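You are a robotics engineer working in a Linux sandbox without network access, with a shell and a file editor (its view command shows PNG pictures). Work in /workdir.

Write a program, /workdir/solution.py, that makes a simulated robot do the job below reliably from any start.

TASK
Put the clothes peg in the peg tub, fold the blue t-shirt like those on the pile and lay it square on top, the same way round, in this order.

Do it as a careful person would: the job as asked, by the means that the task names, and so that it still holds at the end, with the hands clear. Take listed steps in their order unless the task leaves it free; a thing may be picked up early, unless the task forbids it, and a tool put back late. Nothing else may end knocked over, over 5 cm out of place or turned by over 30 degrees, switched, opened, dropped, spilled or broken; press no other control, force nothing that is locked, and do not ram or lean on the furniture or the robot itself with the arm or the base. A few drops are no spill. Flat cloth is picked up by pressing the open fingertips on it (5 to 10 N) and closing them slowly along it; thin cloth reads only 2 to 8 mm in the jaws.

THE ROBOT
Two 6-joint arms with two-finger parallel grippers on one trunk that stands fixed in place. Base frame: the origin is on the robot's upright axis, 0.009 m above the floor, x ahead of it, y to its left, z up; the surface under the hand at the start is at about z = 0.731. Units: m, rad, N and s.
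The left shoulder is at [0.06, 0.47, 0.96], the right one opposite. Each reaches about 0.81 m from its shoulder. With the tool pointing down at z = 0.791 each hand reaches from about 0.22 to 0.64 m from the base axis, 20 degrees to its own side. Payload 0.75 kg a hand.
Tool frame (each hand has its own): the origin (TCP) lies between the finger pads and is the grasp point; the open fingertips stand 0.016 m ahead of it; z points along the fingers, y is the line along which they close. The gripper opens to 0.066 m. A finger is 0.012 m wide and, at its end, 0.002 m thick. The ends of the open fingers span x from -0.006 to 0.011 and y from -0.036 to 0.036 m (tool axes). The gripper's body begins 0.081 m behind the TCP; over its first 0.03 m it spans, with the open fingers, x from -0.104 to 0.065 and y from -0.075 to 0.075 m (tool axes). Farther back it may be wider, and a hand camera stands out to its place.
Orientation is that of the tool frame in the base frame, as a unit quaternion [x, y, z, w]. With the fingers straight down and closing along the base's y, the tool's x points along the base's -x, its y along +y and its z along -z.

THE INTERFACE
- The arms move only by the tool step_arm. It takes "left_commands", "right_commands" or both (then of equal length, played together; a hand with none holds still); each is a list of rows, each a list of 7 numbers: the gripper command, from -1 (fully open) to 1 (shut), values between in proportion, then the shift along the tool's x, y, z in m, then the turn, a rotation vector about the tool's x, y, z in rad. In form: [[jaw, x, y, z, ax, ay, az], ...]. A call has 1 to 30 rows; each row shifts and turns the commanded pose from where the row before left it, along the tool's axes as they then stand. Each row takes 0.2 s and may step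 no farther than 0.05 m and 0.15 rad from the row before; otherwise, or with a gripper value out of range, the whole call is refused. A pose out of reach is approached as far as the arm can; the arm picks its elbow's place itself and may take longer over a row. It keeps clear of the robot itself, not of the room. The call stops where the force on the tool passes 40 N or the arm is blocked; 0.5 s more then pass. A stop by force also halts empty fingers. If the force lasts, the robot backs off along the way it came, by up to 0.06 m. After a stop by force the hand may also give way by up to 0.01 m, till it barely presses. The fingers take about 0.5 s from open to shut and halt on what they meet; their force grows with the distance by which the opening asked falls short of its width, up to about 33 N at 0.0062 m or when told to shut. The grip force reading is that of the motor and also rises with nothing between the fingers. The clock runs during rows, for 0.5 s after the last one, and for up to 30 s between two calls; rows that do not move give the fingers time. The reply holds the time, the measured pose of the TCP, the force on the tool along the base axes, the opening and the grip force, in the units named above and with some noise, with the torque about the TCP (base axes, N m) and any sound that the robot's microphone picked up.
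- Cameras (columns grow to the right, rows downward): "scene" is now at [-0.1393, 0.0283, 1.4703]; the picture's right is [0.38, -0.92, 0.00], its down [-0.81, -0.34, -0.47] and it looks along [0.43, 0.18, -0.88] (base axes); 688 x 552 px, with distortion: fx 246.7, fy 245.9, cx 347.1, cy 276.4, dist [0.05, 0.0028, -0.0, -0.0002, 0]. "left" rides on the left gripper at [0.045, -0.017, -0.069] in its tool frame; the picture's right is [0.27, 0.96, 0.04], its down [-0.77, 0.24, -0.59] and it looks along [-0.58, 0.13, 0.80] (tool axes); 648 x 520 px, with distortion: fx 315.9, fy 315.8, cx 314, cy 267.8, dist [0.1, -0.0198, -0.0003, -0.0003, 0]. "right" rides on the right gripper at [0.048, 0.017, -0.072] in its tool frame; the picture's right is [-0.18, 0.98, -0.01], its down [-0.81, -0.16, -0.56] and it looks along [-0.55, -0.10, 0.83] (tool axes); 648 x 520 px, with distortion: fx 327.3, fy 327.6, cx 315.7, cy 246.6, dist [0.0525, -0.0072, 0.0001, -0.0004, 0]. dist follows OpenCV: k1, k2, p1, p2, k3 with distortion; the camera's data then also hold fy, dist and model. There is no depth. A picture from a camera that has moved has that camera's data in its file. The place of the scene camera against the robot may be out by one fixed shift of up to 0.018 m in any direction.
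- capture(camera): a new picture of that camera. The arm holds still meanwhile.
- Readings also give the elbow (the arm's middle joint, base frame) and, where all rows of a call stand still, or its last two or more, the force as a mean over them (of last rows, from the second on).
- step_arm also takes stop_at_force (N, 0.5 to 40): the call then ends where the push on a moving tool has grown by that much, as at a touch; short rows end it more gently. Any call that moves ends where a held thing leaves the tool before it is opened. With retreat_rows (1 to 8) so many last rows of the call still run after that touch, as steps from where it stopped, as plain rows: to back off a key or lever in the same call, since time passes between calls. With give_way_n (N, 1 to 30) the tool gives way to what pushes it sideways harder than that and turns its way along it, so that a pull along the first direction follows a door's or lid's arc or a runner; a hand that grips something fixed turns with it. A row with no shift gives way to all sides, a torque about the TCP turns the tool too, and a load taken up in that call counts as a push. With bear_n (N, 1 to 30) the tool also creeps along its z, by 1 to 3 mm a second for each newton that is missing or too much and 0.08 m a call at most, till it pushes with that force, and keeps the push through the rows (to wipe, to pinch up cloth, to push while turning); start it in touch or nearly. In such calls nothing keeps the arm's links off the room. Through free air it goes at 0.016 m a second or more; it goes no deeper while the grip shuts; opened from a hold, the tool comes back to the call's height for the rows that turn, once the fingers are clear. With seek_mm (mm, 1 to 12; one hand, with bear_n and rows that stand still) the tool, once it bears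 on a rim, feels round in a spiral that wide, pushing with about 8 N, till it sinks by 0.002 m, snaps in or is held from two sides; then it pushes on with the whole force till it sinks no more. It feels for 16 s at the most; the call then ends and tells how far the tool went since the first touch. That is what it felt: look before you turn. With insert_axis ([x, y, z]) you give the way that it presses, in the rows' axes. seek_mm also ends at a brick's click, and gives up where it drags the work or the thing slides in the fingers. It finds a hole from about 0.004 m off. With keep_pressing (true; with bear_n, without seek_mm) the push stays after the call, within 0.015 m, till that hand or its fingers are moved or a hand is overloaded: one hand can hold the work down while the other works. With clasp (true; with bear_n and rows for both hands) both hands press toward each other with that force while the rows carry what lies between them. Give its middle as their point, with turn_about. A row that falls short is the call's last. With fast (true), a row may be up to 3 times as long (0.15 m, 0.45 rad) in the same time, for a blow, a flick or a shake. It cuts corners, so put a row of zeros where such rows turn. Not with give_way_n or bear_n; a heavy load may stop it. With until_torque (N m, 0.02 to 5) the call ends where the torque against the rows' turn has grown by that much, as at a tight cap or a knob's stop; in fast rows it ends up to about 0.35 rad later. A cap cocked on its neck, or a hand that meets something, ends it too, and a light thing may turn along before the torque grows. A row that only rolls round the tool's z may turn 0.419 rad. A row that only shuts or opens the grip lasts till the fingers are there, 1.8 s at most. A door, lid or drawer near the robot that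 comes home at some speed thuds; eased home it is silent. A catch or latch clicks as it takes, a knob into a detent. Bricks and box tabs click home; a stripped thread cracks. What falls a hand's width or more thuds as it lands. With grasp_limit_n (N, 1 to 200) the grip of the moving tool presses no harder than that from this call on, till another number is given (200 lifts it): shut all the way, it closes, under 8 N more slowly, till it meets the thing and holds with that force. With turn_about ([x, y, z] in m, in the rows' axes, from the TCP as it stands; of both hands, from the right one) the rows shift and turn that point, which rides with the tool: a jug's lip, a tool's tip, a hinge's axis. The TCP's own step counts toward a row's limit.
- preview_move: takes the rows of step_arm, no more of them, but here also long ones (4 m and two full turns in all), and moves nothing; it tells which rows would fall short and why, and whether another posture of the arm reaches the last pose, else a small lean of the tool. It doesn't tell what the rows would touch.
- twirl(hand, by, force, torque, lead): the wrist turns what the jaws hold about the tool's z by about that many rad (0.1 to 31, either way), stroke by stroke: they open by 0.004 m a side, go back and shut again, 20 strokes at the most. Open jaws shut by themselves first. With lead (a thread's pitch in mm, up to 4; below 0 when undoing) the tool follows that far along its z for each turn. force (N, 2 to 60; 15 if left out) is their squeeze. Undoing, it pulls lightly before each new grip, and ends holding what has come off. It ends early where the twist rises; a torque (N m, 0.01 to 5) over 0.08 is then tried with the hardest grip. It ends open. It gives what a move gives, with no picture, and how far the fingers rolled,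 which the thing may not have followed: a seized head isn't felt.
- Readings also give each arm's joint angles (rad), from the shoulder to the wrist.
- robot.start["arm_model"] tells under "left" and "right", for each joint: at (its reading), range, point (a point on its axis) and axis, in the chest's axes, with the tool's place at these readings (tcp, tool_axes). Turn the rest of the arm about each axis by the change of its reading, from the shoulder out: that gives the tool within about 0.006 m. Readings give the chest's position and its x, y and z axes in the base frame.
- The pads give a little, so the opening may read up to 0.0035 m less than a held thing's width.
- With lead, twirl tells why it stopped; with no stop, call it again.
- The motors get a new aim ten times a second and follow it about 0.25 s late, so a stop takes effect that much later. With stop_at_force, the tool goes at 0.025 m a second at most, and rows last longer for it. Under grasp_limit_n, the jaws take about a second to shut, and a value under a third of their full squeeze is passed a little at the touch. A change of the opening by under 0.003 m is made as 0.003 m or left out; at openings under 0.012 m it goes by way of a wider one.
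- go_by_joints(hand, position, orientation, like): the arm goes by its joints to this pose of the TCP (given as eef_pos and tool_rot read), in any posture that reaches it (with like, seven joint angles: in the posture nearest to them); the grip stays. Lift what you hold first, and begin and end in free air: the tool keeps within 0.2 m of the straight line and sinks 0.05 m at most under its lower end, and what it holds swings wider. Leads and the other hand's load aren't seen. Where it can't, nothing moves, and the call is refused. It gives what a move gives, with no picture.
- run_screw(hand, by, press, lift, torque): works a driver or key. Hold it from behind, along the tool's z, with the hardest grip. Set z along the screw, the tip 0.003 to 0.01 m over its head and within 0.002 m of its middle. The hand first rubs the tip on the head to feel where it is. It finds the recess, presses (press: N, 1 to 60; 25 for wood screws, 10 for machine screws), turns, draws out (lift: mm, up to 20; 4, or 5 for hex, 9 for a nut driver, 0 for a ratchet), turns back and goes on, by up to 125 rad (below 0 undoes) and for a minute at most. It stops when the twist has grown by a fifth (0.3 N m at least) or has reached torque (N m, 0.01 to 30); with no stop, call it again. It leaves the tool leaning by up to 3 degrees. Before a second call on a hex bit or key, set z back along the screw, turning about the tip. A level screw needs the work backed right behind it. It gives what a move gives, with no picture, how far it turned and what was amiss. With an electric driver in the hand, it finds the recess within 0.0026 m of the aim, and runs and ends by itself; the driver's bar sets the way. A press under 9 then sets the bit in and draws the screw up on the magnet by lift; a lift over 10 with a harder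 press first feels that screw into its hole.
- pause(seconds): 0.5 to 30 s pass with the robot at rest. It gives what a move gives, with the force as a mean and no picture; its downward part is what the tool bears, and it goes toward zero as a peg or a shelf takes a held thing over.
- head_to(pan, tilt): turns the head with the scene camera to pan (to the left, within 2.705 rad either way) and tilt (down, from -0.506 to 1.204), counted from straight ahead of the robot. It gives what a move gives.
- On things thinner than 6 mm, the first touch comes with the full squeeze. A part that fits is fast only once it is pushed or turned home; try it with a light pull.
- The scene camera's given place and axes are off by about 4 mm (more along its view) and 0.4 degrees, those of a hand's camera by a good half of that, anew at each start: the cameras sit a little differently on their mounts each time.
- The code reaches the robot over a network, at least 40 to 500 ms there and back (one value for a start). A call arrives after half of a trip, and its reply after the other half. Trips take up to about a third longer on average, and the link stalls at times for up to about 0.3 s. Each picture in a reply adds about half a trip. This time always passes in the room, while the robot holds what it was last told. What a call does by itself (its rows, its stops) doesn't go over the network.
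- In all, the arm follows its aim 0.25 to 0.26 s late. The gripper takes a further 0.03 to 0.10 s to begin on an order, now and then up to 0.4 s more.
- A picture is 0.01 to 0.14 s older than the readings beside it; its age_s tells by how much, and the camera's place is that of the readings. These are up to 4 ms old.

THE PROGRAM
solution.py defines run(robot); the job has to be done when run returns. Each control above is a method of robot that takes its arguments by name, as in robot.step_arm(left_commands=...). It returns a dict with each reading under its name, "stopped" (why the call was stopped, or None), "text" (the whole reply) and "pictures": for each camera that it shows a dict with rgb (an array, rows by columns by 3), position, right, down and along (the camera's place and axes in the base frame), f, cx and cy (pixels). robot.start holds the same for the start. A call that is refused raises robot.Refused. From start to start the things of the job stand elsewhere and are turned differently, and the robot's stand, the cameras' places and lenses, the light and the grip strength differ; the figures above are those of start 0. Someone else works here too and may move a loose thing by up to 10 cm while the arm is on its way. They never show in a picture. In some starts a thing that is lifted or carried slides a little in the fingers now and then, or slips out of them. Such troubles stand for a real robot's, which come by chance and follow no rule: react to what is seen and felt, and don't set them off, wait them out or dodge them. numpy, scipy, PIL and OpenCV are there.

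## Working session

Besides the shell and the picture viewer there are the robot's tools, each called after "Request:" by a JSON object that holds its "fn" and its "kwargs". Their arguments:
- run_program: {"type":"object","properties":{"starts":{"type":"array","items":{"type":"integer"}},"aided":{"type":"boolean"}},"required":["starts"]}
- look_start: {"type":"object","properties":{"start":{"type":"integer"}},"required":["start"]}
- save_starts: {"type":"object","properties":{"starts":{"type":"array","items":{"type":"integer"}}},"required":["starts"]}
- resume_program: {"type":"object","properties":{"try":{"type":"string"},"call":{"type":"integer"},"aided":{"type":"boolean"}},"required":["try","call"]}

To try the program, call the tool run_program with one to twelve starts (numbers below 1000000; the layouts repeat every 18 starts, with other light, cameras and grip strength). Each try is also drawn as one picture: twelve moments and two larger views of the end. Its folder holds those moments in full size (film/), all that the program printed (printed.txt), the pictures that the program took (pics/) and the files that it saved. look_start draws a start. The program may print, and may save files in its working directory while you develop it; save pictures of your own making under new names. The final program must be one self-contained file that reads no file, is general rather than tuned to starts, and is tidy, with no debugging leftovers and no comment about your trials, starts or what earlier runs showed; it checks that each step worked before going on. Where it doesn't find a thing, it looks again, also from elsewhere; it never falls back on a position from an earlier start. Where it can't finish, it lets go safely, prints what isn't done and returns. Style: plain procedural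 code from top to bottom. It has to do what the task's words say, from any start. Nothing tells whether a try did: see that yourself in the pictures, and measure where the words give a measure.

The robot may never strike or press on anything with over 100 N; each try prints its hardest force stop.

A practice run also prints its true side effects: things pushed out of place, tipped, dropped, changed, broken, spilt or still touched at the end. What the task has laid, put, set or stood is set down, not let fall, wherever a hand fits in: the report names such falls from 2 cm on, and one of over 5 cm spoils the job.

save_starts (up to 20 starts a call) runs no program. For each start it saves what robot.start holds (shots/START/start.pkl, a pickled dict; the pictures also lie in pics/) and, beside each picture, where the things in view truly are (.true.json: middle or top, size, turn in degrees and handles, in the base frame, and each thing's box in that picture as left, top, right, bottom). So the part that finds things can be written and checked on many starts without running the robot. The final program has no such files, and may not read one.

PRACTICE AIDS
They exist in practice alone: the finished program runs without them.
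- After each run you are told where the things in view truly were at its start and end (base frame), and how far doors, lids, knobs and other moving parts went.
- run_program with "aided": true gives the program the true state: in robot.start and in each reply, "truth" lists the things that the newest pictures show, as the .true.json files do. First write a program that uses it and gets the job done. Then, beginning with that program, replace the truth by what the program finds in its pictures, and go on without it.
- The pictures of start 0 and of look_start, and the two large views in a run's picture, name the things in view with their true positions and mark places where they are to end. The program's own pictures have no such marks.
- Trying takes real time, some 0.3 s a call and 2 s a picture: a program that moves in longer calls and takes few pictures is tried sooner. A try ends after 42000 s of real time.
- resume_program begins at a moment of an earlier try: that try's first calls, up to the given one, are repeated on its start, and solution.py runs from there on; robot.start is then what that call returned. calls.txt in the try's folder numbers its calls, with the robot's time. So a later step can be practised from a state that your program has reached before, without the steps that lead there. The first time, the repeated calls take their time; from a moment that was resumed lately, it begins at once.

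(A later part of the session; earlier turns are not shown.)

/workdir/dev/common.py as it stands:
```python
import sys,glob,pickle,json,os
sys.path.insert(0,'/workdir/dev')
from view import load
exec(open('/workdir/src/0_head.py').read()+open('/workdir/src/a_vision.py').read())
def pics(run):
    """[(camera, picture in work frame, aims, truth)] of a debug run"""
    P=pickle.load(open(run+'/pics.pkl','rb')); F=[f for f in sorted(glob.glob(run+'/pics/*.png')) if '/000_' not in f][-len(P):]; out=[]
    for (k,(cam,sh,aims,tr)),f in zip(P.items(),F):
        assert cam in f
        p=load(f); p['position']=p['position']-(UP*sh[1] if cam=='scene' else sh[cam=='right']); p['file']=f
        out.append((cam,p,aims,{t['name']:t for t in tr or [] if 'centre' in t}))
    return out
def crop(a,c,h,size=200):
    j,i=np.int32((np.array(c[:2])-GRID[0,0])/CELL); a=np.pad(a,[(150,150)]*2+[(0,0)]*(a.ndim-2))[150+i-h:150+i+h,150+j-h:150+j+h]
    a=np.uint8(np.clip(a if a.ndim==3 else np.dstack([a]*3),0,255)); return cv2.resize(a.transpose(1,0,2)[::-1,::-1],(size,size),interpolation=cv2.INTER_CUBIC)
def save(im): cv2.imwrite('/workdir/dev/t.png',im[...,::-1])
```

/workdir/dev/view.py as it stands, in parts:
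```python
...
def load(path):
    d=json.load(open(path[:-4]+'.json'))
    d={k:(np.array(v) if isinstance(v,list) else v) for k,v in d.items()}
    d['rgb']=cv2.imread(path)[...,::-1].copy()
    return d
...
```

```bash
cd /workdir && cat src/d_fold.py src/z_debug.py; cat dev/b.py dev/v.py dev/lg.sh
```

```text
# ---------------------------------------------------------------- the shirt

def clear_of_stand(arm, aim):
    """Whether the gripper's body keeps off the robot's own stand."""
    body = aim[:3] + arm["shift"] + rotation_of(aim).apply(GRIPPER_BODY)
    return np.maximum(body[:, 0] - 0.17, body[:, 2] - 0.835).min() > 0.02


def wrist_bend(arm, aim):
    swing, pitch, bend = joint_angles(wrist_of(arm, aim))
    forearm = np.append(np.sin(pitch + bend) * direction(np.degrees(swing)), np.cos(pitch + bend))
    return np.degrees(np.arccos(np.clip(forearm @ rotation_of(aim).apply(UP), -1, 1)))


def level_pose(arm, point, yaw, most_lean=45):
    """The reachable pose nearest to this yaw in which both open fingertips touch the table."""
    options = sorted((abs(twist) + 0.3 * abs(lean), twist, lean)
                     for twist in range(-60, 61, 5) for lean in range(-35, most_lean + 1, 5))
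    for _, twist, lean in options:
        aim = pose(point, 0, yaw + twist, lean)
        if reachable(arm, aim) and clear_of_stand(arm, aim) and wrist_bend(arm, aim) > 14:
            log("pose", arm["side"], point.round(3), round(yaw), twist, lean)  #DBG
            return aim
    return None


def pinch(arms, aims, opening, force=9.0):
    """Presses the open fingertips on the cloth and closes them, trying again where they stay empty."""
    move(arms, [[raised(aim, height) for aim in aims] for height in (0.08, 0.03)], opening=opening)
    todo = list(zip(arms, aims))
    for roll in (3, -3, 0, None):
        hands = [arm for arm, _ in todo]
        press(hands, force)
        set_jaws(hands, 0)
        show("close", hands)  #DBG
        for arm in hands:
            arm["push"] = 0
        move(hands, [raised(aim, 0.02) for _, aim in todo], step=0.01)
        show("raise", hands)  #DBG
        todo = [(arm, aim) for arm, aim in todo if not holds(arm)]
        if not todo:
            return
        if roll is not None:
            force += 1.5
            move([arm for arm, _ in todo], [aim + pose((0, 0), 0.03, aim[3] + 90, roll) * [1, 1, 1, 0, 1, 1]
                                            for _, aim in todo], step=0.005, opening=opening)
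    raise RuntimeError("the cloth could not be pinched up")


def carry(arms, path, step=0.035):
    move(arms, path, step=step)
    show("carry", arms)  #DBG
    if not all(holds(arm) for arm in arms):
        raise RuntimeError("the t-shirt slipped out of a hand")


def let_go(arms):
    set_jaws(arms, 0.03)
    rise(arms, 0.07)


def handy_place(right, shirt):
    """The nearest place for the shirt in which both ends of its fold line are easy to reach."""
    at_shoulder = np.clip(on_shirt(shirt, SHOULDER_GRIP), (0.255, -0.06), (0.275, 0.0))
    for heading in np.arange(np.clip(shirt["heading"], 165, 185), 150, -0.5):
        placed = {**shirt, "heading": heading}
        placed["hem"] = shirt["hem"] + at_shoulder - on_shirt(placed, SHOULDER_GRIP)
        if np.linalg.norm(from_shoulder(right, on_shirt(placed, HEM_GRIP))) < 0.655:
            break
    return placed


def slide_shirt(arms, shirt, placed):
    """Slides the flat shirt to another place with the fingertips of both hands resting on it."""
    spots, goals = (on_shirt(where, SLIDE_SPOTS) for where in (shirt, placed))
    aims = [level_pose(arm, spot, heading_of(from_shoulder(arm, spot))) for arm, spot in zip(arms, spots)]
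    move(arms, [[raised(aim, height) for aim in aims] for height in (0.15, 0.03)], opening=0.05)
    press(arms, 5)
    turn = placed["heading"] - shirt["heading"]
    move(arms, [arm["aim"] + [*way, 0, turn, 0, 0] for arm, way in zip(arms, goals - spots)], step=0.015)
    show("slid", arms)  #DBG
    rise(arms, 0.08)
    park(arms)


def fold_line_grips(arms, shirt, most_twist):
    """Poses that pinch both ends of the fold line, closing along it; None where one is out of reach."""
    at_shoulder, at_hem = on_shirt(shirt, [SHOULDER_GRIP, HEM_GRIP])
    heading = heading_of(at_hem - at_shoulder)
    grips = [level_pose(arms[0], at_shoulder, heading), level_pose(arms[1], at_hem, heading, 35)]
    if any(grip is None or abs(grip[3] - heading) > most_twist for grip in grips):
        return None
    return [grips[0], grips[1] + [0, 0, 0, 180, 0, 0]]


def fold_sides_under(arms, grips):
    """Hangs the shirt from one fold line, turns it round and lays it to and fro, so both sides end underneath."""
    at_shoulder, at_hem = (grip[:2] for grip in grips)
    heading = heading_of(at_hem - at_shoulder)
    twists = [grip[3] - heading for grip in grips]
    half = np.linalg.norm(at_hem - at_shoulder) / 2 + 0.002

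    def line(x, y, height, turn):
        return [pose((x, y) + end * half * direction(turn), height, turn + twist) for end, twist in zip((-1, 1), twists)]

    move(arms, [pose((0.33, 0.15), 0.2), pose((0.5, -0.25), 0.2, 130)])
    pinch(arms, grips, 0.045)
    x, y = (at_shoulder + at_hem) / 2
    carry(arms, [line(x, y, 0.05, heading), line(x, y - 0.02, 0.2, heading), line(0.44, -0.04, 0.39, 0),
                 line(0.44, -0.03, 0.4, -30), line(0.44, 0, 0.4, -60), line(0.44, 0, 0.4, -90)])
    x, y = 0.25 + half, STRIP_EDGE
    carry(arms, [line(0.44, 0.02, 0.4, -120), line(x, 0.08, 0.4, -150), line(x, y, 0.38, -180)])
    carry(arms, [line(x, y - back, height, -180) for back, height in SIDE_FOLD_PATH[:3]], 0.025)
    carry(arms, [line(x, y - back, height, -180) for back, height in SIDE_FOLD_PATH[3:]], 0.025)
    let_go(arms)
    move(arms, [pose((0.5, 0.25), 0.2, -100), pose((0.33, -0.1), 0.2)])
    park(arms)


def push_pile(right, pile, goal, lean):
    """Slides the pile toward a place with two fingertips against the side of its lowest shirt."""
    way = goal - pile["middle"]
    inward = pile["heading"] + 90 * np.sign(turned(way, -pile["heading"])[1])
    slant = np.clip((heading_of(way) - inward + 180) % 360 - 180, -28, 28)
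    course = direction(inward + slant)
    contact = pile["middle"] - course * 0.0945 / np.cos(np.radians(slant))
    begin, end = (pose(point, 0.013, inward, lean) for point in (contact - 0.04 * course, contact + way @ course * course))
    move([right], [raised(begin, 0.16), raised(begin, 0.03)], opening=WIDE)
    trim(right)
    move([right], [begin, end], step=0.02)
    show("pushed", [right])  #DBG
    away = end - [*(0.03 * direction(inward)), 0, 0, 0, 0]
    move([right], [away, raised(away, 0.13)])
    capture(right)  #DBG
    park([right])


def find_strip(picture):
    """The shirt with its sides folded under: its heading, its ends and its side edges along its length."""
    mask = shirt_mask(top_view(picture, 2 * CLOTH))
    if mask is None:
        return None
    heading = (heading_of(np.linalg.eigh(np.cov(GRID[mask].T))[1][:, 1]) + 90) % 180 - 90
    points = turned(GRID[mask], -heading)
    hem, collar = np.percentile(points[:, 0], [0.2, 99.8])
    stations = np.linspace(hem + 0.03, collar - 0.045, 9)
    edges = np.array([np.percentile(points[np.abs(points[:, 0] - at) < 0.012, 1], [0.5, 99.5]) for at in stations])
    return {"heading": heading, "hem": hem, "collar": collar, "stations": stations, "edges": edges}


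def fold_onto_pile(arms, strip, pile):
    """Lifts the strip by its middle so that it folds in half, and lays it on the pile from the collar end."""
    fold = strip["collar"] - COLLAR_HALF
    sides = [np.interp(fold, strip["stations"], edge) for edge in strip["edges"].T]
    middle, half = turned([fold, np.mean(sides)], strip["heading"]), np.ptp(sides) / 2 - INSET

    def pair(point, height, heading):
        return [pose(point + turned([0, side * half], heading), height, heading - 90 * side, LEAN) for side in (1, -1)]

    def over_pile(along, height):
        ahead = direction(pile["heading"])
        tilt = np.interp(along, (-0.08, 0.08), (TILT, 0))
        return np.add(pair(pile["middle"] + along * ahead, PILE_HEIGHT + height, pile["heading"]), [0, 0, 0, 0, *(tilt * ahead)])

    move(arms, pair(middle, 0.17, strip["heading"]) + np.outer([1, -1], [0, 0.08, 0, 0, 0, 0]))
    pinch(arms, pair(middle, 0, strip["heading"]), OPENING, FORCE)
    half += STRETCH
    carry(arms, [pair(middle, 0.3, strip["heading"]), over_pile(0.14, 0.25)], 0.03)
    carry(arms, [over_pile(along, height) for along, height in HALF_FOLD_PATH], 0.02)
    verdict(arms, "held")  #DBG
    set_jaws(arms, 0.035)
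    move(arms, over_pile(HALF_FOLD_PATH[-1][0] - 0.03, 0.09), step=0.02)
    park(arms)


def fold_shirt(arms):
    left, right = arms
    for most_twist in (8, 18, 33):
        shirt = seek(arms, "blue t-shirt", lambda picture: find_shirt(top_view(picture, CLOTH)))
        reach = np.linalg.norm(from_shoulder(right, on_shirt(shirt, HEM_GRIP)))  #DBG
        log("shirt", shirt["hem"].round(3), *(round(shirt[k], 2) for k in ("heading", "scale", "match")), "reach", reach.round(3))  #DBG
        grips = fold_line_grips(arms, shirt, most_twist)
        if grips:
            break
        slide_shirt(arms, shirt, handy_place(right, shirt))
    else:
        raise RuntimeError("the t-shirt lies out of reach")
    fold_sides_under(arms, grips)
    home = seek(arms, "pile", find_pile)
    push_pile(right, home, PILE_WORK_SPOT, 25)
    mark(arms, "strip", home)  #DBG
    lay_on_pile(arms, home)


def lay_on_pile(arms, home):
    left, right = arms
    pile = seek(arms, "pile", find_pile)
    strip = seek(arms, "blue t-shirt", find_strip)
    log("pile", pile["middle"].round(3), pile["heading"], "home", home["middle"].round(3), home["heading"])  #DBG
    log("strip", round(strip["heading"]), mm([strip["hem"], strip["collar"]]), "w", mm(np.diff(strip["edges"]).ravel()), "mid", mm(strip["edges"].mean(1)))  #DBG
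    fold_onto_pile(arms, strip, pile)
    verdict(arms, 'laid')  #DBG
    mark(arms, "laid", (home, pile))  #DBG
    push_pile(right, pile, home["middle"] + [np.clip(0.325 - home["middle"][0], 0, 0.015), 0], 8)
    verdict(arms, 'end')  #DBG


def run(robot):
    arms = [new_arm(robot, "left"), new_arm(robot, "right")]
    try:
        robot.head_to(**HEAD_POSE)
        park(arms)
        for arm in arms[::-1]:
            calibrate(arm, arms)
            park([arm])
        put_peg_in_tub(arms)
        mark(arms, "peg", None)  #DBG
        fold_shirt(arms)
    except RuntimeError as trouble:
        print("Not done:", trouble)
        log("FAILED", trouble)  #DBG


import os, pickle, time, traceback
START = int(os.getcwd().split('start')[-1]); DBG = {'calls': 0}
mm = lambda a: np.round(np.array(a, float) * 1000).astype(int).tolist()
def log(*a):
    with open('log.txt', 'a') as f, np.printoptions(precision=3, suppress=True): print(*a, file=f)
def show(tag, arms, *extra):
    for a in arms:
        aim = into_reach(a, a['aim'])
        log('%3d %-6s t%3.0f %s' % (DBG['calls'], tag, a['reply']['time_s'], a['side'][0]), mm(fingertips(a)), 'e', mm(fingertips(a) - a['aim'][:3]), 'ln%.0f' % np.linalg.norm(aim[4:]), 'Fz', reading(a, 'ft_force')[2], 'mx%.2f' % tool_pose(a)[1].inv().apply(reading(a, 'moment'))[0], 'w %.1f' % (1000 * reading(a, 'gripper_width')), *extra)
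def note(arms, r):
    for l in r['text'].split('\n'):
        if not l.startswith(('left_', 'right_', 'chest', 'head', 'time_s', 'left joints', 'right joints', 'stops so far')):
            log('    !', DBG['calls'], l.replace('out of reach, approached as far as the arm can', 'short')); show('!', arms)
def mark(arms, name, data):
    pickle.dump((DBG['last_move'], [{k: v for k, v in a.items() if k not in ('robot', 'reply')} for a in arms], data), open(name + '.pkl', 'wb'))
    log('mark', name, DBG['last_move'], 't', arms[0]['reply']['time_s'], 'wall', round(time.time() - DBG['t0']))
    if name == globals().get('STOP'): raise SystemExit
def peek(arms):
    look(arms)
def verdict(arms, tag):
    if tag == 'laid':
        p = DBG['truth'].get('folded yellow t-shirt', {'centre': [.36, -.155]})['centre']
        move(arms[:1], pose(np.array(p[:2]) + [0, .2], 0.1, -90, 10), opening=WIDE); capture(arms[0]); park(arms[:1])
    look(arms); T = DBG.get('truth', {}); t, p = T.get('blue t-shirt'), T.get('folded yellow t-shirt')
    if t and p:
        f = lambda q: mm(turned(np.array(q)[..., :2] - p['centre'][:2], -p['yaw'] - 90))
        log('TRUE', tag, f(t['corners']), 'neck', f(t['neck']), 'own', f(t['own_corners']), 'top', mm(t['top_z'] - p['foot_top_z'][1]))
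class Spy:
    def __init__(s, r): s.r, s.start, s.Refused = r, r.start, r.Refused
    def __getattr__(s, n):
        def f(**k):
            r = getattr(s.r, n)(**k); DBG['calls'] += 1
            if n == 'step_arm': DBG['last_move'] = DBG['calls']
            if n == 'capture':
                DBG.setdefault('truth', {}).update({t['name']: t for t in r.get('truth', []) if 'centre' in t})
                DBG.setdefault('pics', {})[DBG['calls']] = (k['camera'], [a['shift'].copy() for a in DBG['arms']], [a['aim'].copy() for a in DBG['arms']], r.get('truth'))
                pickle.dump(DBG['pics'], open('pics.pkl', 'wb'))
            return r
        return f
real_run, real_new_arm = run, new_arm
def new_arm(robot, side):
    DBG.setdefault('arms', []).append(real_new_arm(robot, side)); return DBG['arms'][-1]
def run(robot):
    DBG['t0'] = time.time(); robot = Spy(robot)
    globals().update(VARIANTS.get(START, {})); log('variant', VARIANTS.get(START))
    try:
        if STATE:
            DBG['calls'], arms, data = pickle.loads(STATE); DBG['arms'] = arms
            for a in arms: a.update(robot=robot, reply=robot.start)
            resumed(arms, data)
        else:
            real_run(robot)
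    except SystemExit: pass
    except Exception: log('CRASH', traceback.format_exc()[-700:])
    log('end wall', round(time.time() - DBG['t0']))
    if globals().get('TURN_AWAY', True):
        robot.capture(camera='scene'); robot.head_to(pan=2.5, tilt=0); robot.capture(camera='scene')
"""b.py [final] | [exp.py [RUNDIR MARK]] : src/* -> solution.py"""
import sys,glob,re,pickle
a=sys.argv[1:]; s=''.join(open(f).read() for f in sorted(glob.glob('/workdir/src/[0a-y]_*.py')))
if a==['final']:
    s=''.join(l for l in s.splitlines(True) if '#DBG' not in l)
else:
    st=open(f'{a[1]}/{a[2]}.pkl','rb').read() if len(a)>2 else None
    if st: print('resume at call',pickle.loads(st)[0])
    s+=open('/workdir/src/z_debug.py').read()+'\nVARIANTS={}\nSTATE=%r\n'%st+(open(a[0]).read() if a else '')
open('/workdir/solution.py','w').write(s); compile(s,'solution.py','exec')
"""v.py RUNPREFIX.. : per run: shirt before, strip, held, close-up, laid, end"""
exec(open('/workdir/dev/common.py').read())
S=int(os.environ.get('S',230)); rows=[]
for run in sorted(sum([glob.glob('/workdir/runs/'+a+'*') for a in sys.argv[1:]],[])):
    P=pics(run); K=list(pickle.load(open(run+'/pics.pkl','rb'))); mk=lambda n:pickle.load(open(f'{run}/{n}.pkl','rb'))[0] if os.path.exists(f'{run}/{n}.pkl') else None
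    a=mk('strip') or (0 if mk('laid') else None)
    if a is None: continue
    sc=[(k,p) for k,p in zip(K,P) if p[0]=='scene' and p[1]['along'][2]<-.3]
    pre=[p for k,p in sc if k<a]; post=[p for k,p in sc if k>a]; lf=[p for k,p in zip(K,P) if p[0]=='left' and k>a]
    def packet(p):
        v=top_view(p[1],.055); m=shirt_mask(v); return crop(v,GRID[m].mean(0) if m is not None else [.4,-.2],85,S)
    r=[crop(top_view(pre[-2][1],.003),[.43,0],150,S)] if len(pre)>1 else []
    r+=[crop(top_view(post[0][1],.003),[.43,-.03],135,S)]+[packet(p) for p in post[2:-1][:2]+post[-1:]]+[cv2.resize(p[1]['rgb'][::-1,::-1][150:,100:600],(S*4//3,S)) for p in lf[-1:]]
    r=np.hstack(r); r=np.ascontiguousarray(np.pad(r,((0,0),(0,S*19//3+1-r.shape[1]),(0,0)))); cv2.putText(r,run[-3:],(4,16),0,.55,(255,255,255),2); rows.append(r)
save(np.vstack(rows))
#!/bin/bash
# lg.sh RUNPREFIX [pattern] [max]
for d in runs/$1*; do echo "== $d"; grep -E "${2:-close|!|FAIL|pile}" $d/log.txt | cut -c1-${WD:-130} | head -${3:-10}; done
```

```bash
cd /workdir && ls runs | tail -30; cat dev/common.py; WD=200 dev/lg.sh 021 'TRUE|strip|variant|FAILED' 8; python3 dev/v.py 021
```

```text
010_start12
011_start12
012_start12
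013_start12
013_start20
013_start24
013_start43
014_start12
015_start12
015_start20
015_start42
015_start61
019_start110
019_start111
019_start113
019_start119
019_start121
019_start122
020_start180
020_start182
020_start191
020_start194
021_start181
021_start184
021_start186
021_start187
021_start188
021_start189
021_start190
021_start192
import sys,glob,pickle,json,os
sys.path.insert(0,'/workdir/dev')
from view import load
exec(open('/workdir/src/0_head.py').read()+open('/workdir/src/a_vision.py').read())
def pics(run):
    """[(camera, picture in work frame, aims, truth)] of a debug run"""
    P=pickle.load(open(run+'/pics.pkl','rb')); F=[f for f in sorted(glob.glob(run+'/pics/*.png')) if '/000_' not in f][-len(P):]; out=[]
    for (k,(cam,sh,aims,tr)),f in zip(P.items(),F):
        assert cam in f
        p=load(f); p['position']=p['position']-(UP*sh[1] if cam=='scene' else sh[cam=='right']); p['file']=f
        out.append((cam,p,aims,{t['name']:t for t in tr or [] if 'centre' in t}))
    return out
def crop(a,c,h,size=200):
    j,i=np.int32((np.array(c[:2])-GRID[0,0])/CELL); a=np.pad(a,[(150,150)]*2+[(0,0)]*(a.ndim-2))[150+i-h:150+i+h,150+j-h:150+j+h]
    a=np.uint8(np.clip(a if a.ndim==3 else np.dstack([a]*3),0,255)); return cv2.resize(a.transpose(1,0,2)[::-1,::-1],(size,size),interpolation=cv2.INTER_CUBIC)
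def save(im): cv2.imwrite('/workdir/dev/t.png',im[...,::-1])
== runs/021_start181
variant None
mark strip 104 t 150.7 wall 626
strip -4 [201, 623] w [146, 160, 168, 176, 189, 190, 187, 185, 181] mid [127, 127, 127, 122, 117, 117, 118, 123, 126]
TRUE held [[-96, -102], [54, -143], [107, 107], [-93, 102]] neck [133, -10] own [[14, -31], [21, -19], [27, -92], [76, -15]] top 37
TRUE laid [[-112, -88], [56, -144], [109, 108], [-96, 104]] neck [134, -10] own [[14, -31], [21, -19], [27, -92], [76, -15]] top 35
TRUE end [[-112, -90], [60, -140], [106, 109], [-97, 102]] neck [135, -9] own [[14, -31], [21, -20], [26, -93], [76, -14]] top 37
== runs/021_start184
variant None
mark strip 84 t 154.2 wall 504
strip -3 [214, 634] w [125, 147, 160, 173, 182, 182, 181, 177, 172] mid [118, 115, 112, 109, 109, 111, 114, 118, 122]
TRUE held [[87, -132], [93, 109], [-97, 94], [-107, -87]] neck [131, -7] own [[37, -11], [-17, -6], [68, -58], [63, -8]] top 40
TRUE laid [[88, -132], [94, 110], [-108, 95], [-115, -89]] neck [137, -7] own [[39, -11], [-15, -6], [70, -59], [64, -7]] top 35
TRUE end [[96, -126], [97, 108], [-104, 96], [-115, -89]] neck [139, -9] own [[40, -12], [-13, -7], [72, -61], [66, -8]] top 35
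== runs/021_start186
variant {'OPENING': 0.045, 'HALF_FOLD_PATH': ((0.145, 0.175), (0.08, 0.17), (0, 0.115), (-0.06, 0.055), (-0.092, 0.02))}
FAILED the peg tub was not found
== runs/021_start187
variant {'OPENING': 0.045, 'HALF_FOLD_PATH': ((0.145, 0.175), (0.08, 0.17), (0, 0.115), (-0.06, 0.055), (-0.092, 0.02)), 'TILT': 22}
mark strip 79 t 138.9 wall 549
strip -2 [226, 646] w [178, 182, 182, 182, 184, 184, 184, 184, 180] mid [109, 105, 102, 103, 104, 103, 105, 108, 109]
TRUE held [[-93, -99], [102, -106], [76, 129], [-103, 84]] neck [117, 8] own [[80, 90], [89, -42], [84, 9], [72, 16]] top 33
TRUE laid [[-100, -96], [103, -106], [77, 128], [-107, 86]] neck [117, 8] own [[80, 90], [89, -42], [85, 8], [72, 16]] top 34
TRUE end [[-100, -99], [104, -106], [75, 120], [-107, 84]] neck [119, 8] own [[79, 88], [89, -43], [85, 8], [71, 15]] top 36
== runs/021_start188
variant {'TILT': 22}
FAILED the peg tub was not found
== runs/021_start189
variant {'TILT': 22, 'STRETCH': 0.006}
mark strip 83 t 136.5 wall 543
strip -1 [207, 634] w [172, 182, 187, 192, 194, 196, 194, 192, 194] mid [98, 102, 102, 102, 101, 101, 102, 102, 103]
TRUE held [[-91, -86], [107, -122], [97, 124], [-93, 108]] neck [125, 7] own [[78, 102], [79, -49], [103, -1], [56, 28]] top 56
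FAILED an arm could not go its way
== runs/021_start190
variant {'LEAN': 15, 'TILT': 22}
mark strip 79 t 130.3 wall 522
strip -1 [216, 650] w [180, 176, 178, 182, 186, 184, 186, 184, 182] mid [98, 95, 94, 93, 94, 94, 95, 97, 99]
FAILED an arm could not go its way
== runs/021_start192
variant {'LEAN': 42, 'TILT': 15}
FAILED the peg tub was not found
```

View /workdir/dev/t.png

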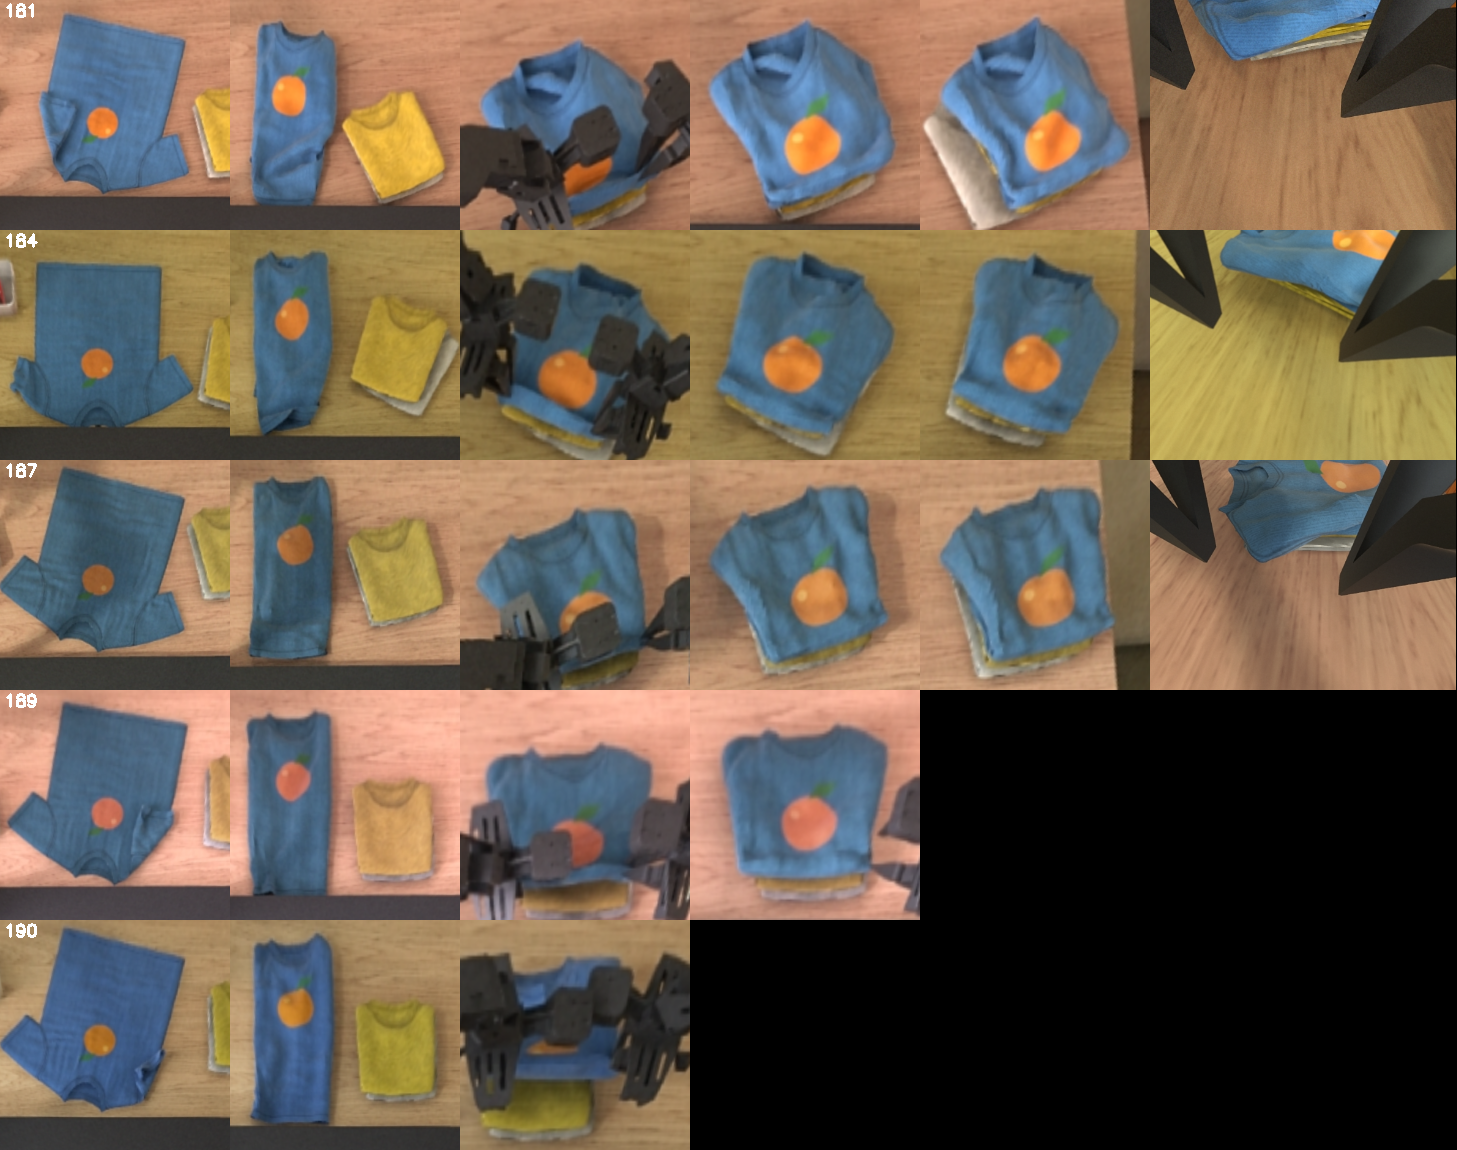

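```bash
cd /workdir && python3 - <<'E'
import pickle
P=pickle.load(open('runs/021_start187/pics.pkl','rb'))
k=list(P)[-3]
for t in P[k][3]:
    if 'shirt' in t['name']: print(t)
E
ls runs/021_start187 runs/021_start187/film; nproc; free -g | head -2; tail -32 runs/021_start187/log.txt | cut -c1-150
```

```text
{'name': 'blue t-shirt', 'centre': [0.49, -0.31, 0.792], 'corners': [[0.41, -0.425, 0.8], [0.611, -0.393, 0.792], [0.54, -0.177, 0.773], [0.368, -0.247, 0.793]], 'top_z': 0.816, 'own_corners': [[0.55, -0.208, 0.786], [0.585, -0.334, 0.786], [0.571, -0.285, 0.787], [0.556, -0.281, 0.792]], 'lies_open': 0.32, 'neck': [0.604, -0.279, 0.78]}
{'name': 'folded yellow t-shirt', 'centre': [0.489, -0.309, 0.77], 'size': [0.189, 0.229, 0.021], 'yaw': -79.0, 'tilt': 0, 'foot_top_z': [0.759, 0.78]}
{'name': 'folded white t-shirt', 'centre': [0.495, -0.293, 0.749], 'size': [0.189, 0.229, 0.021], 'yaw': -77.0, 'tilt': 0, 'foot_top_z': [0.736, 0.761]}
runs/021_start187:
calls.txt
film
film.png
laid.pkl
log.txt
peg.pkl
pics
pics.pkl
printed.txt
solution.py
strip.pkl

runs/021_start187/film:
00_0s.png
01_18s.png
02_29s.png
03_50s.png
04_70s.png
05_82s.png
06_99s.png
07_128s.png
08_155s.png
09_181s.png
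10_208s.png
11_212s.png
2
               total        used        free      shared  buff/cache   available
Mem:               3           0           3           0           0           3
 63 close  t108 l [256, -20, 1] e [-2, 2, -1] ln5 Fz 10.3 mx0.00 w 4.8
 63 close  t108 r [610, -109, 5] e [1, 1, 0] ln35 Fz 5.6 mx-0.00 w 2.9
 64 raise  t109 l [255, -18, 14] e [-3, 4, -6] ln5 Fz -1.3 mx0.03 w 4.5
 64 raise  t109 r [610, -107, 17] e [1, 2, -3] ln35 Fz -1.8 mx0.01 w 2.9
 66 carry  t117 l [441, 180, 399] e [1, -2, -1] ln12 Fz 0.4 mx-0.01 w 4.2
 66 carry  t117 r [439, -183, 398] e [-1, 0, -2] ln10 Fz -1.3 mx0.05 w 2.9
 67 carry  t121 l [614, 163, 377] e [-1, -2, -3] ln42 Fz -2.7 mx0.00 w 4.3
 67 carry  t121 r [253, 161, 380] e [3, -4, 0] ln47 Fz -1.5 mx0.01 w 2.7
 68 carry  t125 l [612, -35, 144] e [-3, 0, -1] ln52 Fz 0.4 mx0.05 w 4.3
 68 carry  t125 r [251, -37, 143] e [1, -2, -2] ln0 Fz -0.4 mx0.02 w 2.6
 69 carry  t128 l [616, 164, 19] e [1, -1, -1] ln14 Fz 0.3 mx-0.00 w 4.2
 69 carry  t128 r [254, 163, 23] e [4, -2, 3] ln20 Fz -0.3 mx0.04 w 2.6
 76 pushed t148 r [425, -238, 9] e [-1, -1, -4] ln25 Fz -1.3 mx-0.01 w 65.6
mark strip 79 t 138.9 wall 549
pile [ 0.418 -0.15 ] 16 home [ 0.478 -0.302] 13
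strip -2 [226, 646] w [178, 182, 182, 182, 184, 184, 184, 184, 180] mid [109, 105, 102, 103, 104, 103, 105, 108, 109]
 85 press  t163 l [424, 158, 7] e [-3, 2, -1] ln30 Fz 15.1 mx0.01 w 45.1 [1.5 0.7]
 85 press  t164 r [419, 23, 2] e [-3, -1, -3] ln30 Fz 10.0 mx-0.06 w 44.6 [1.5 0.7]
 86 close  t170 l [425, 156, 7] e [-2, 1, -1] ln30 Fz 11.7 mx0.10 w 6.6
 86 close  t170 r [419, 24, 2] e [-3, 0, -3] ln30 Fz 6.7 mx-0.06 w 6.7
 87 raise  t171 l [424, 157, 14] e [-3, 1, -6] ln30 Fz -2.5 mx-0.01 w 6.6
 87 raise  t171 r [421, 26, 17] e [-1, 1, -3] ln30 Fz -0.9 mx0.03 w 4.0
 88 carry  t176 l [529, -48, 289] e [-4, -2, -2] ln50 Fz -1.2 mx0.05 w 6.2
 88 carry  t176 r [571, -178, 290] e [0, -2, -1] ln35 Fz -0.9 mx-0.03 w 3.8
 89 carry  t181 l [310, -110, 62] e [-1, 0, 1] ln37 Fz 1.8 mx0.04 w 6.1
 89 carry  t181 r [347, -240, 59] e [-1, 1, -2] ln37 Fz 0.5 mx-0.04 w 3.8
TRUE held [[-93, -99], [102, -106], [76, 129], [-103, 84]] neck [117, 8] own [[80, 90], [89, -42], [84, 9], [72, 16]] top 33
TRUE laid [[-100, -96], [103, -106], [77, 128], [-107, 86]] neck [117, 8] own [[80, 90], [89, -42], [85, 8], [72, 16]] top 34
mark laid 96 t 195.0 wall 859
 99 pushed t203 r [442, -212, 10] e [-1, 1, -3] ln8 Fz 0.0 mx0.02 w 65.9
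TRUE end [[-100, -99], [104, -106], [75, 120], [-107, 84]] neck [119, 8] own [[79, 88], [89, -43], [85, 8], [71, 15]] top 36
end wall 901
```

```bash
cd /workdir && for r in runs/021_start18[149] runs/020_start18*; do echo == $r; awk '/^shirt/{f=1} f' $r/log.txt | grep -E "pose|press|close|raise" | cut -c1-105 | grep -vE "close +t... l|press +t... l" | head -16; done
```

```text
== runs/021_start181
pose left [ 0.243 -0.033] 6 0 -10
pose left [0.286 0.156] -53 0 0
pose right [ 0.551 -0.02 ] 43 0 25
 56 press  t 77 r [548, -21, 5] e [-3, -1, -3] ln25 Fz 6.6 mx-0.14 w 49.7 [0.8 0.2]
pose left [ 0.252 -0.034] -13 0 -10
pose right [ 0.598 -0.114] -13 0 35
 68 press  t 98 r [599, -115, -7] e [1, -1, 0] ln35 Fz 8.3 mx0.14 w 44.5 [ 0.8 -0.3]
 69 close  t104 r [597, -114, -9] e [-1, 0, -2] ln35 Fz 5.6 mx-0.01 w 0.0
 70 raise  t105 l [249, -34, 12] e [-3, 0, -8] ln10 Fz -1.2 mx0.03 w 3.1
 70 raise  t105 r [598, -113, 16] e [0, 1, -4] ln35 Fz -2.4 mx-0.01 w 0.0
 76 press  t110 r [597, -115, -7] e [-1, -1, -3] ln37 Fz 11.7 mx0.19 w 44.1 [1.4]
 77 close  t111 r [595, -112, -10] e [-4, 2, -6] ln37 Fz 9.5 mx-0.03 w 0.0
 78 raise  t112 r [595, -116, 12] e [-4, -2, -8] ln35 Fz -0.7 mx-0.03 w 0.0
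 87 press  t120 r [600, -112, -7] e [2, 2, 6] ln35 Fz 10.2 mx0.11 w 44.6 [-0.5]
 88 close  t122 r [600, -110, -8] e [2, 4, 5] ln35 Fz 8.0 mx0.02 w 1.8
 89 raise  t124 r [599, -113, 19] e [1, 1, -1] ln35 Fz -1.3 mx0.06 w 1.8
== runs/021_start184
pose left [ 0.245 -0.056] 0 0 -5
pose right [ 0.601 -0.054] 0 5 35
 67 press  t117 r [601, -50, -5] e [1, 4, 2] ln36 Fz 10.3 mx0.19 w 44.8 [1.2 0.9]
 68 close  t123 r [600, -49, -6] e [-1, 5, 1] ln36 Fz 9.8 mx-0.04 w 2.3
 69 raise  t124 l [242, -51, 10] e [-3, 4, -10] ln5 Fz -2.1 mx0.04 w 3.0
 69 raise  t124 r [601, -51, 16] e [0, 2, -4] ln35 Fz -0.7 mx0.01 w 2.3
 90 press  t180 r [409, 23, 8] e [-2, -2, 0] ln30 Fz 15.1 mx-0.45 w 60.0 [0.2 0.5]
 91 close  t187 r [410, 26, 8] e [-1, 1, 0] ln30 Fz 11.5 mx-0.04 w 4.9
 92 raise  t189 l [415, 154, 17] e [-2, 0, -3] ln30 Fz -1.4 mx-0.00 w 4.2
 92 raise  t189 r [409, 25, 14] e [-2, 0, -6] ln30 Fz -0.6 mx-0.01 w 4.2
== runs/021_start189
pose left [ 0.233 -0.05 ] 1 0 -15
pose right [ 0.594 -0.042] 1 15 35
pose left [0.294 0.138] -55 0 0
pose right [ 0.545 -0.065] 41 0 15
 55 press  t 79 r [541, -67, 3] e [-4, -2, -5] ln15 Fz 6.1 mx0.01 w 49.9 [1.2 1.5]
pose left [ 0.256 -0.056] -10 0 -5
pose right [ 0.611 -0.118] -10 0 35
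 66 press  t100 r [612, -118, 0] e [1, 0, 1] ln35 Fz 9.0 mx-0.13 w 45.1 [-0.1  1.6]
 67 close  t106 r [614, -116, 0] e [4, 2, 1] ln35 Fz 6.4 mx-0.08 w 6.0
 68 raise  t108 l [257, -55, 16] e [0, 2, -4] ln5 Fz -0.9 mx-0.00 w 2.8
 68 raise  t108 r [611, -119, 14] e [0, -1, -6] ln35 Fz -1.7 mx-0.01 w 3.7
 90 press  t160 r [409, 24, 9] e [0, -2, 1] ln30 Fz 12.7 mx0.28 w 59.6 [ 1.  -0.5]
 91 close  t167 r [411, 26, 8] e [2, 0, 0] ln30 Fz 11.8 mx0.01 w 6.7
 92 raise  t168 l [417, 164, 22] e [7, -4, 2] ln30 Fz -2.5 mx-0.04 w 7.1
 92 raise  t168 r [408, 25, 14] e [-1, -1, -6] ln30 Fz -1.2 mx0.03 w 6.2
== runs/020_start180
pose left [0.308 0.175] -49 0 0
pose right [ 0.568 -0.013] 42 0 30
 56 press  t 81 r [568, -11, 6] e [0, 2, 1] ln30 Fz 4.9 mx-0.06 w 50.0 [1.1 0.3]
pose left [ 0.266 -0.01 ] -14 0 -5
pose right [ 0.605 -0.095] -14 10 35
 66 press  t101 r [606, -97, -2] e [1, -2, -1] ln35 Fz 8.5 mx0.06 w 45.0 [0.9 0.2]
 67 close  t106 r [606, -93, -2] e [1, 2, -1] ln35 Fz 4.8 mx-0.06 w 3.0
 68 raise  t108 l [264, -8, 15] e [-2, 2, -5] ln5 Fz -1.2 mx0.03 w 4.0
 68 raise  t108 r [603, -96, 12] e [-2, -1, -8] ln35 Fz -2.2 mx-0.03 w 3.0
 87 press  t158 r [395, 33, 8] e [-4, 1, 0] ln30 Fz 9.6 mx0.19 w 59.7 [0.2 0.4]
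 88 close  t164 r [400, 33, 8] e [2, 1, 0] ln30 Fz 7.5 mx0.00 w 5.0
 89 raise  t165 l [408, 158, 19] e [7, -2, -1] ln30 Fz -1.7 mx-0.00 w 6.3
 89 raise  t165 r [399, 34, 17] e [1, 2, -3] ln30 Fz -2.2 mx0.05 w 5.0
== runs/020_start182
pose left [0.319 0.152] -49 0 0
pose right [ 0.568 -0.053] 39 0 25
 55 press  t 82 r [567, -51, 6] e [-1, 2, 4] ln25 Fz 8.1 mx-0.17 w 50.4 [1.4 0.7]
pose left [ 0.259 -0.034] -13 0 -5
pose right [ 0.609 -0.116] -13 0 35
 65 press  t101 r [609, -114, 0] e [1, 1, 1] ln35 Fz 10.6 mx0.18 w 44.4 [0.8 1.3]
 66 close  t106 r [609, -113, 0] e [0, 3, 1] ln35 Fz 9.2 mx0.03 w 6.0
 67 raise  t108 l [258, -32, 13] e [-1, 2, -7] ln5 Fz -1.5 mx0.04 w 3.6
 67 raise  t108 r [607, -115, 16] e [-2, 1, -4] ln35 Fz -1.1 mx0.04 w 2.9
 86 press  t160 r [411, 22, 7] e [-1, 0, -1] ln30 Fz 10.8 mx-0.08 w 59.8 [1.3 1.4]
 87 close  t162 r [413, 24, 7] e [1, 2, -1] ln30 Fz 7.3 mx0.02 w 4.8
 88 raise  t164 l [416, 150, 21] e [3, -1, 1] ln30 Fz -1.6 mx-0.06 w 5.5
 88 raise  t164 r [412, 25, 17] e [0, 3, -3] ln30 Fz -1.9 mx-0.04 w 4.8
```

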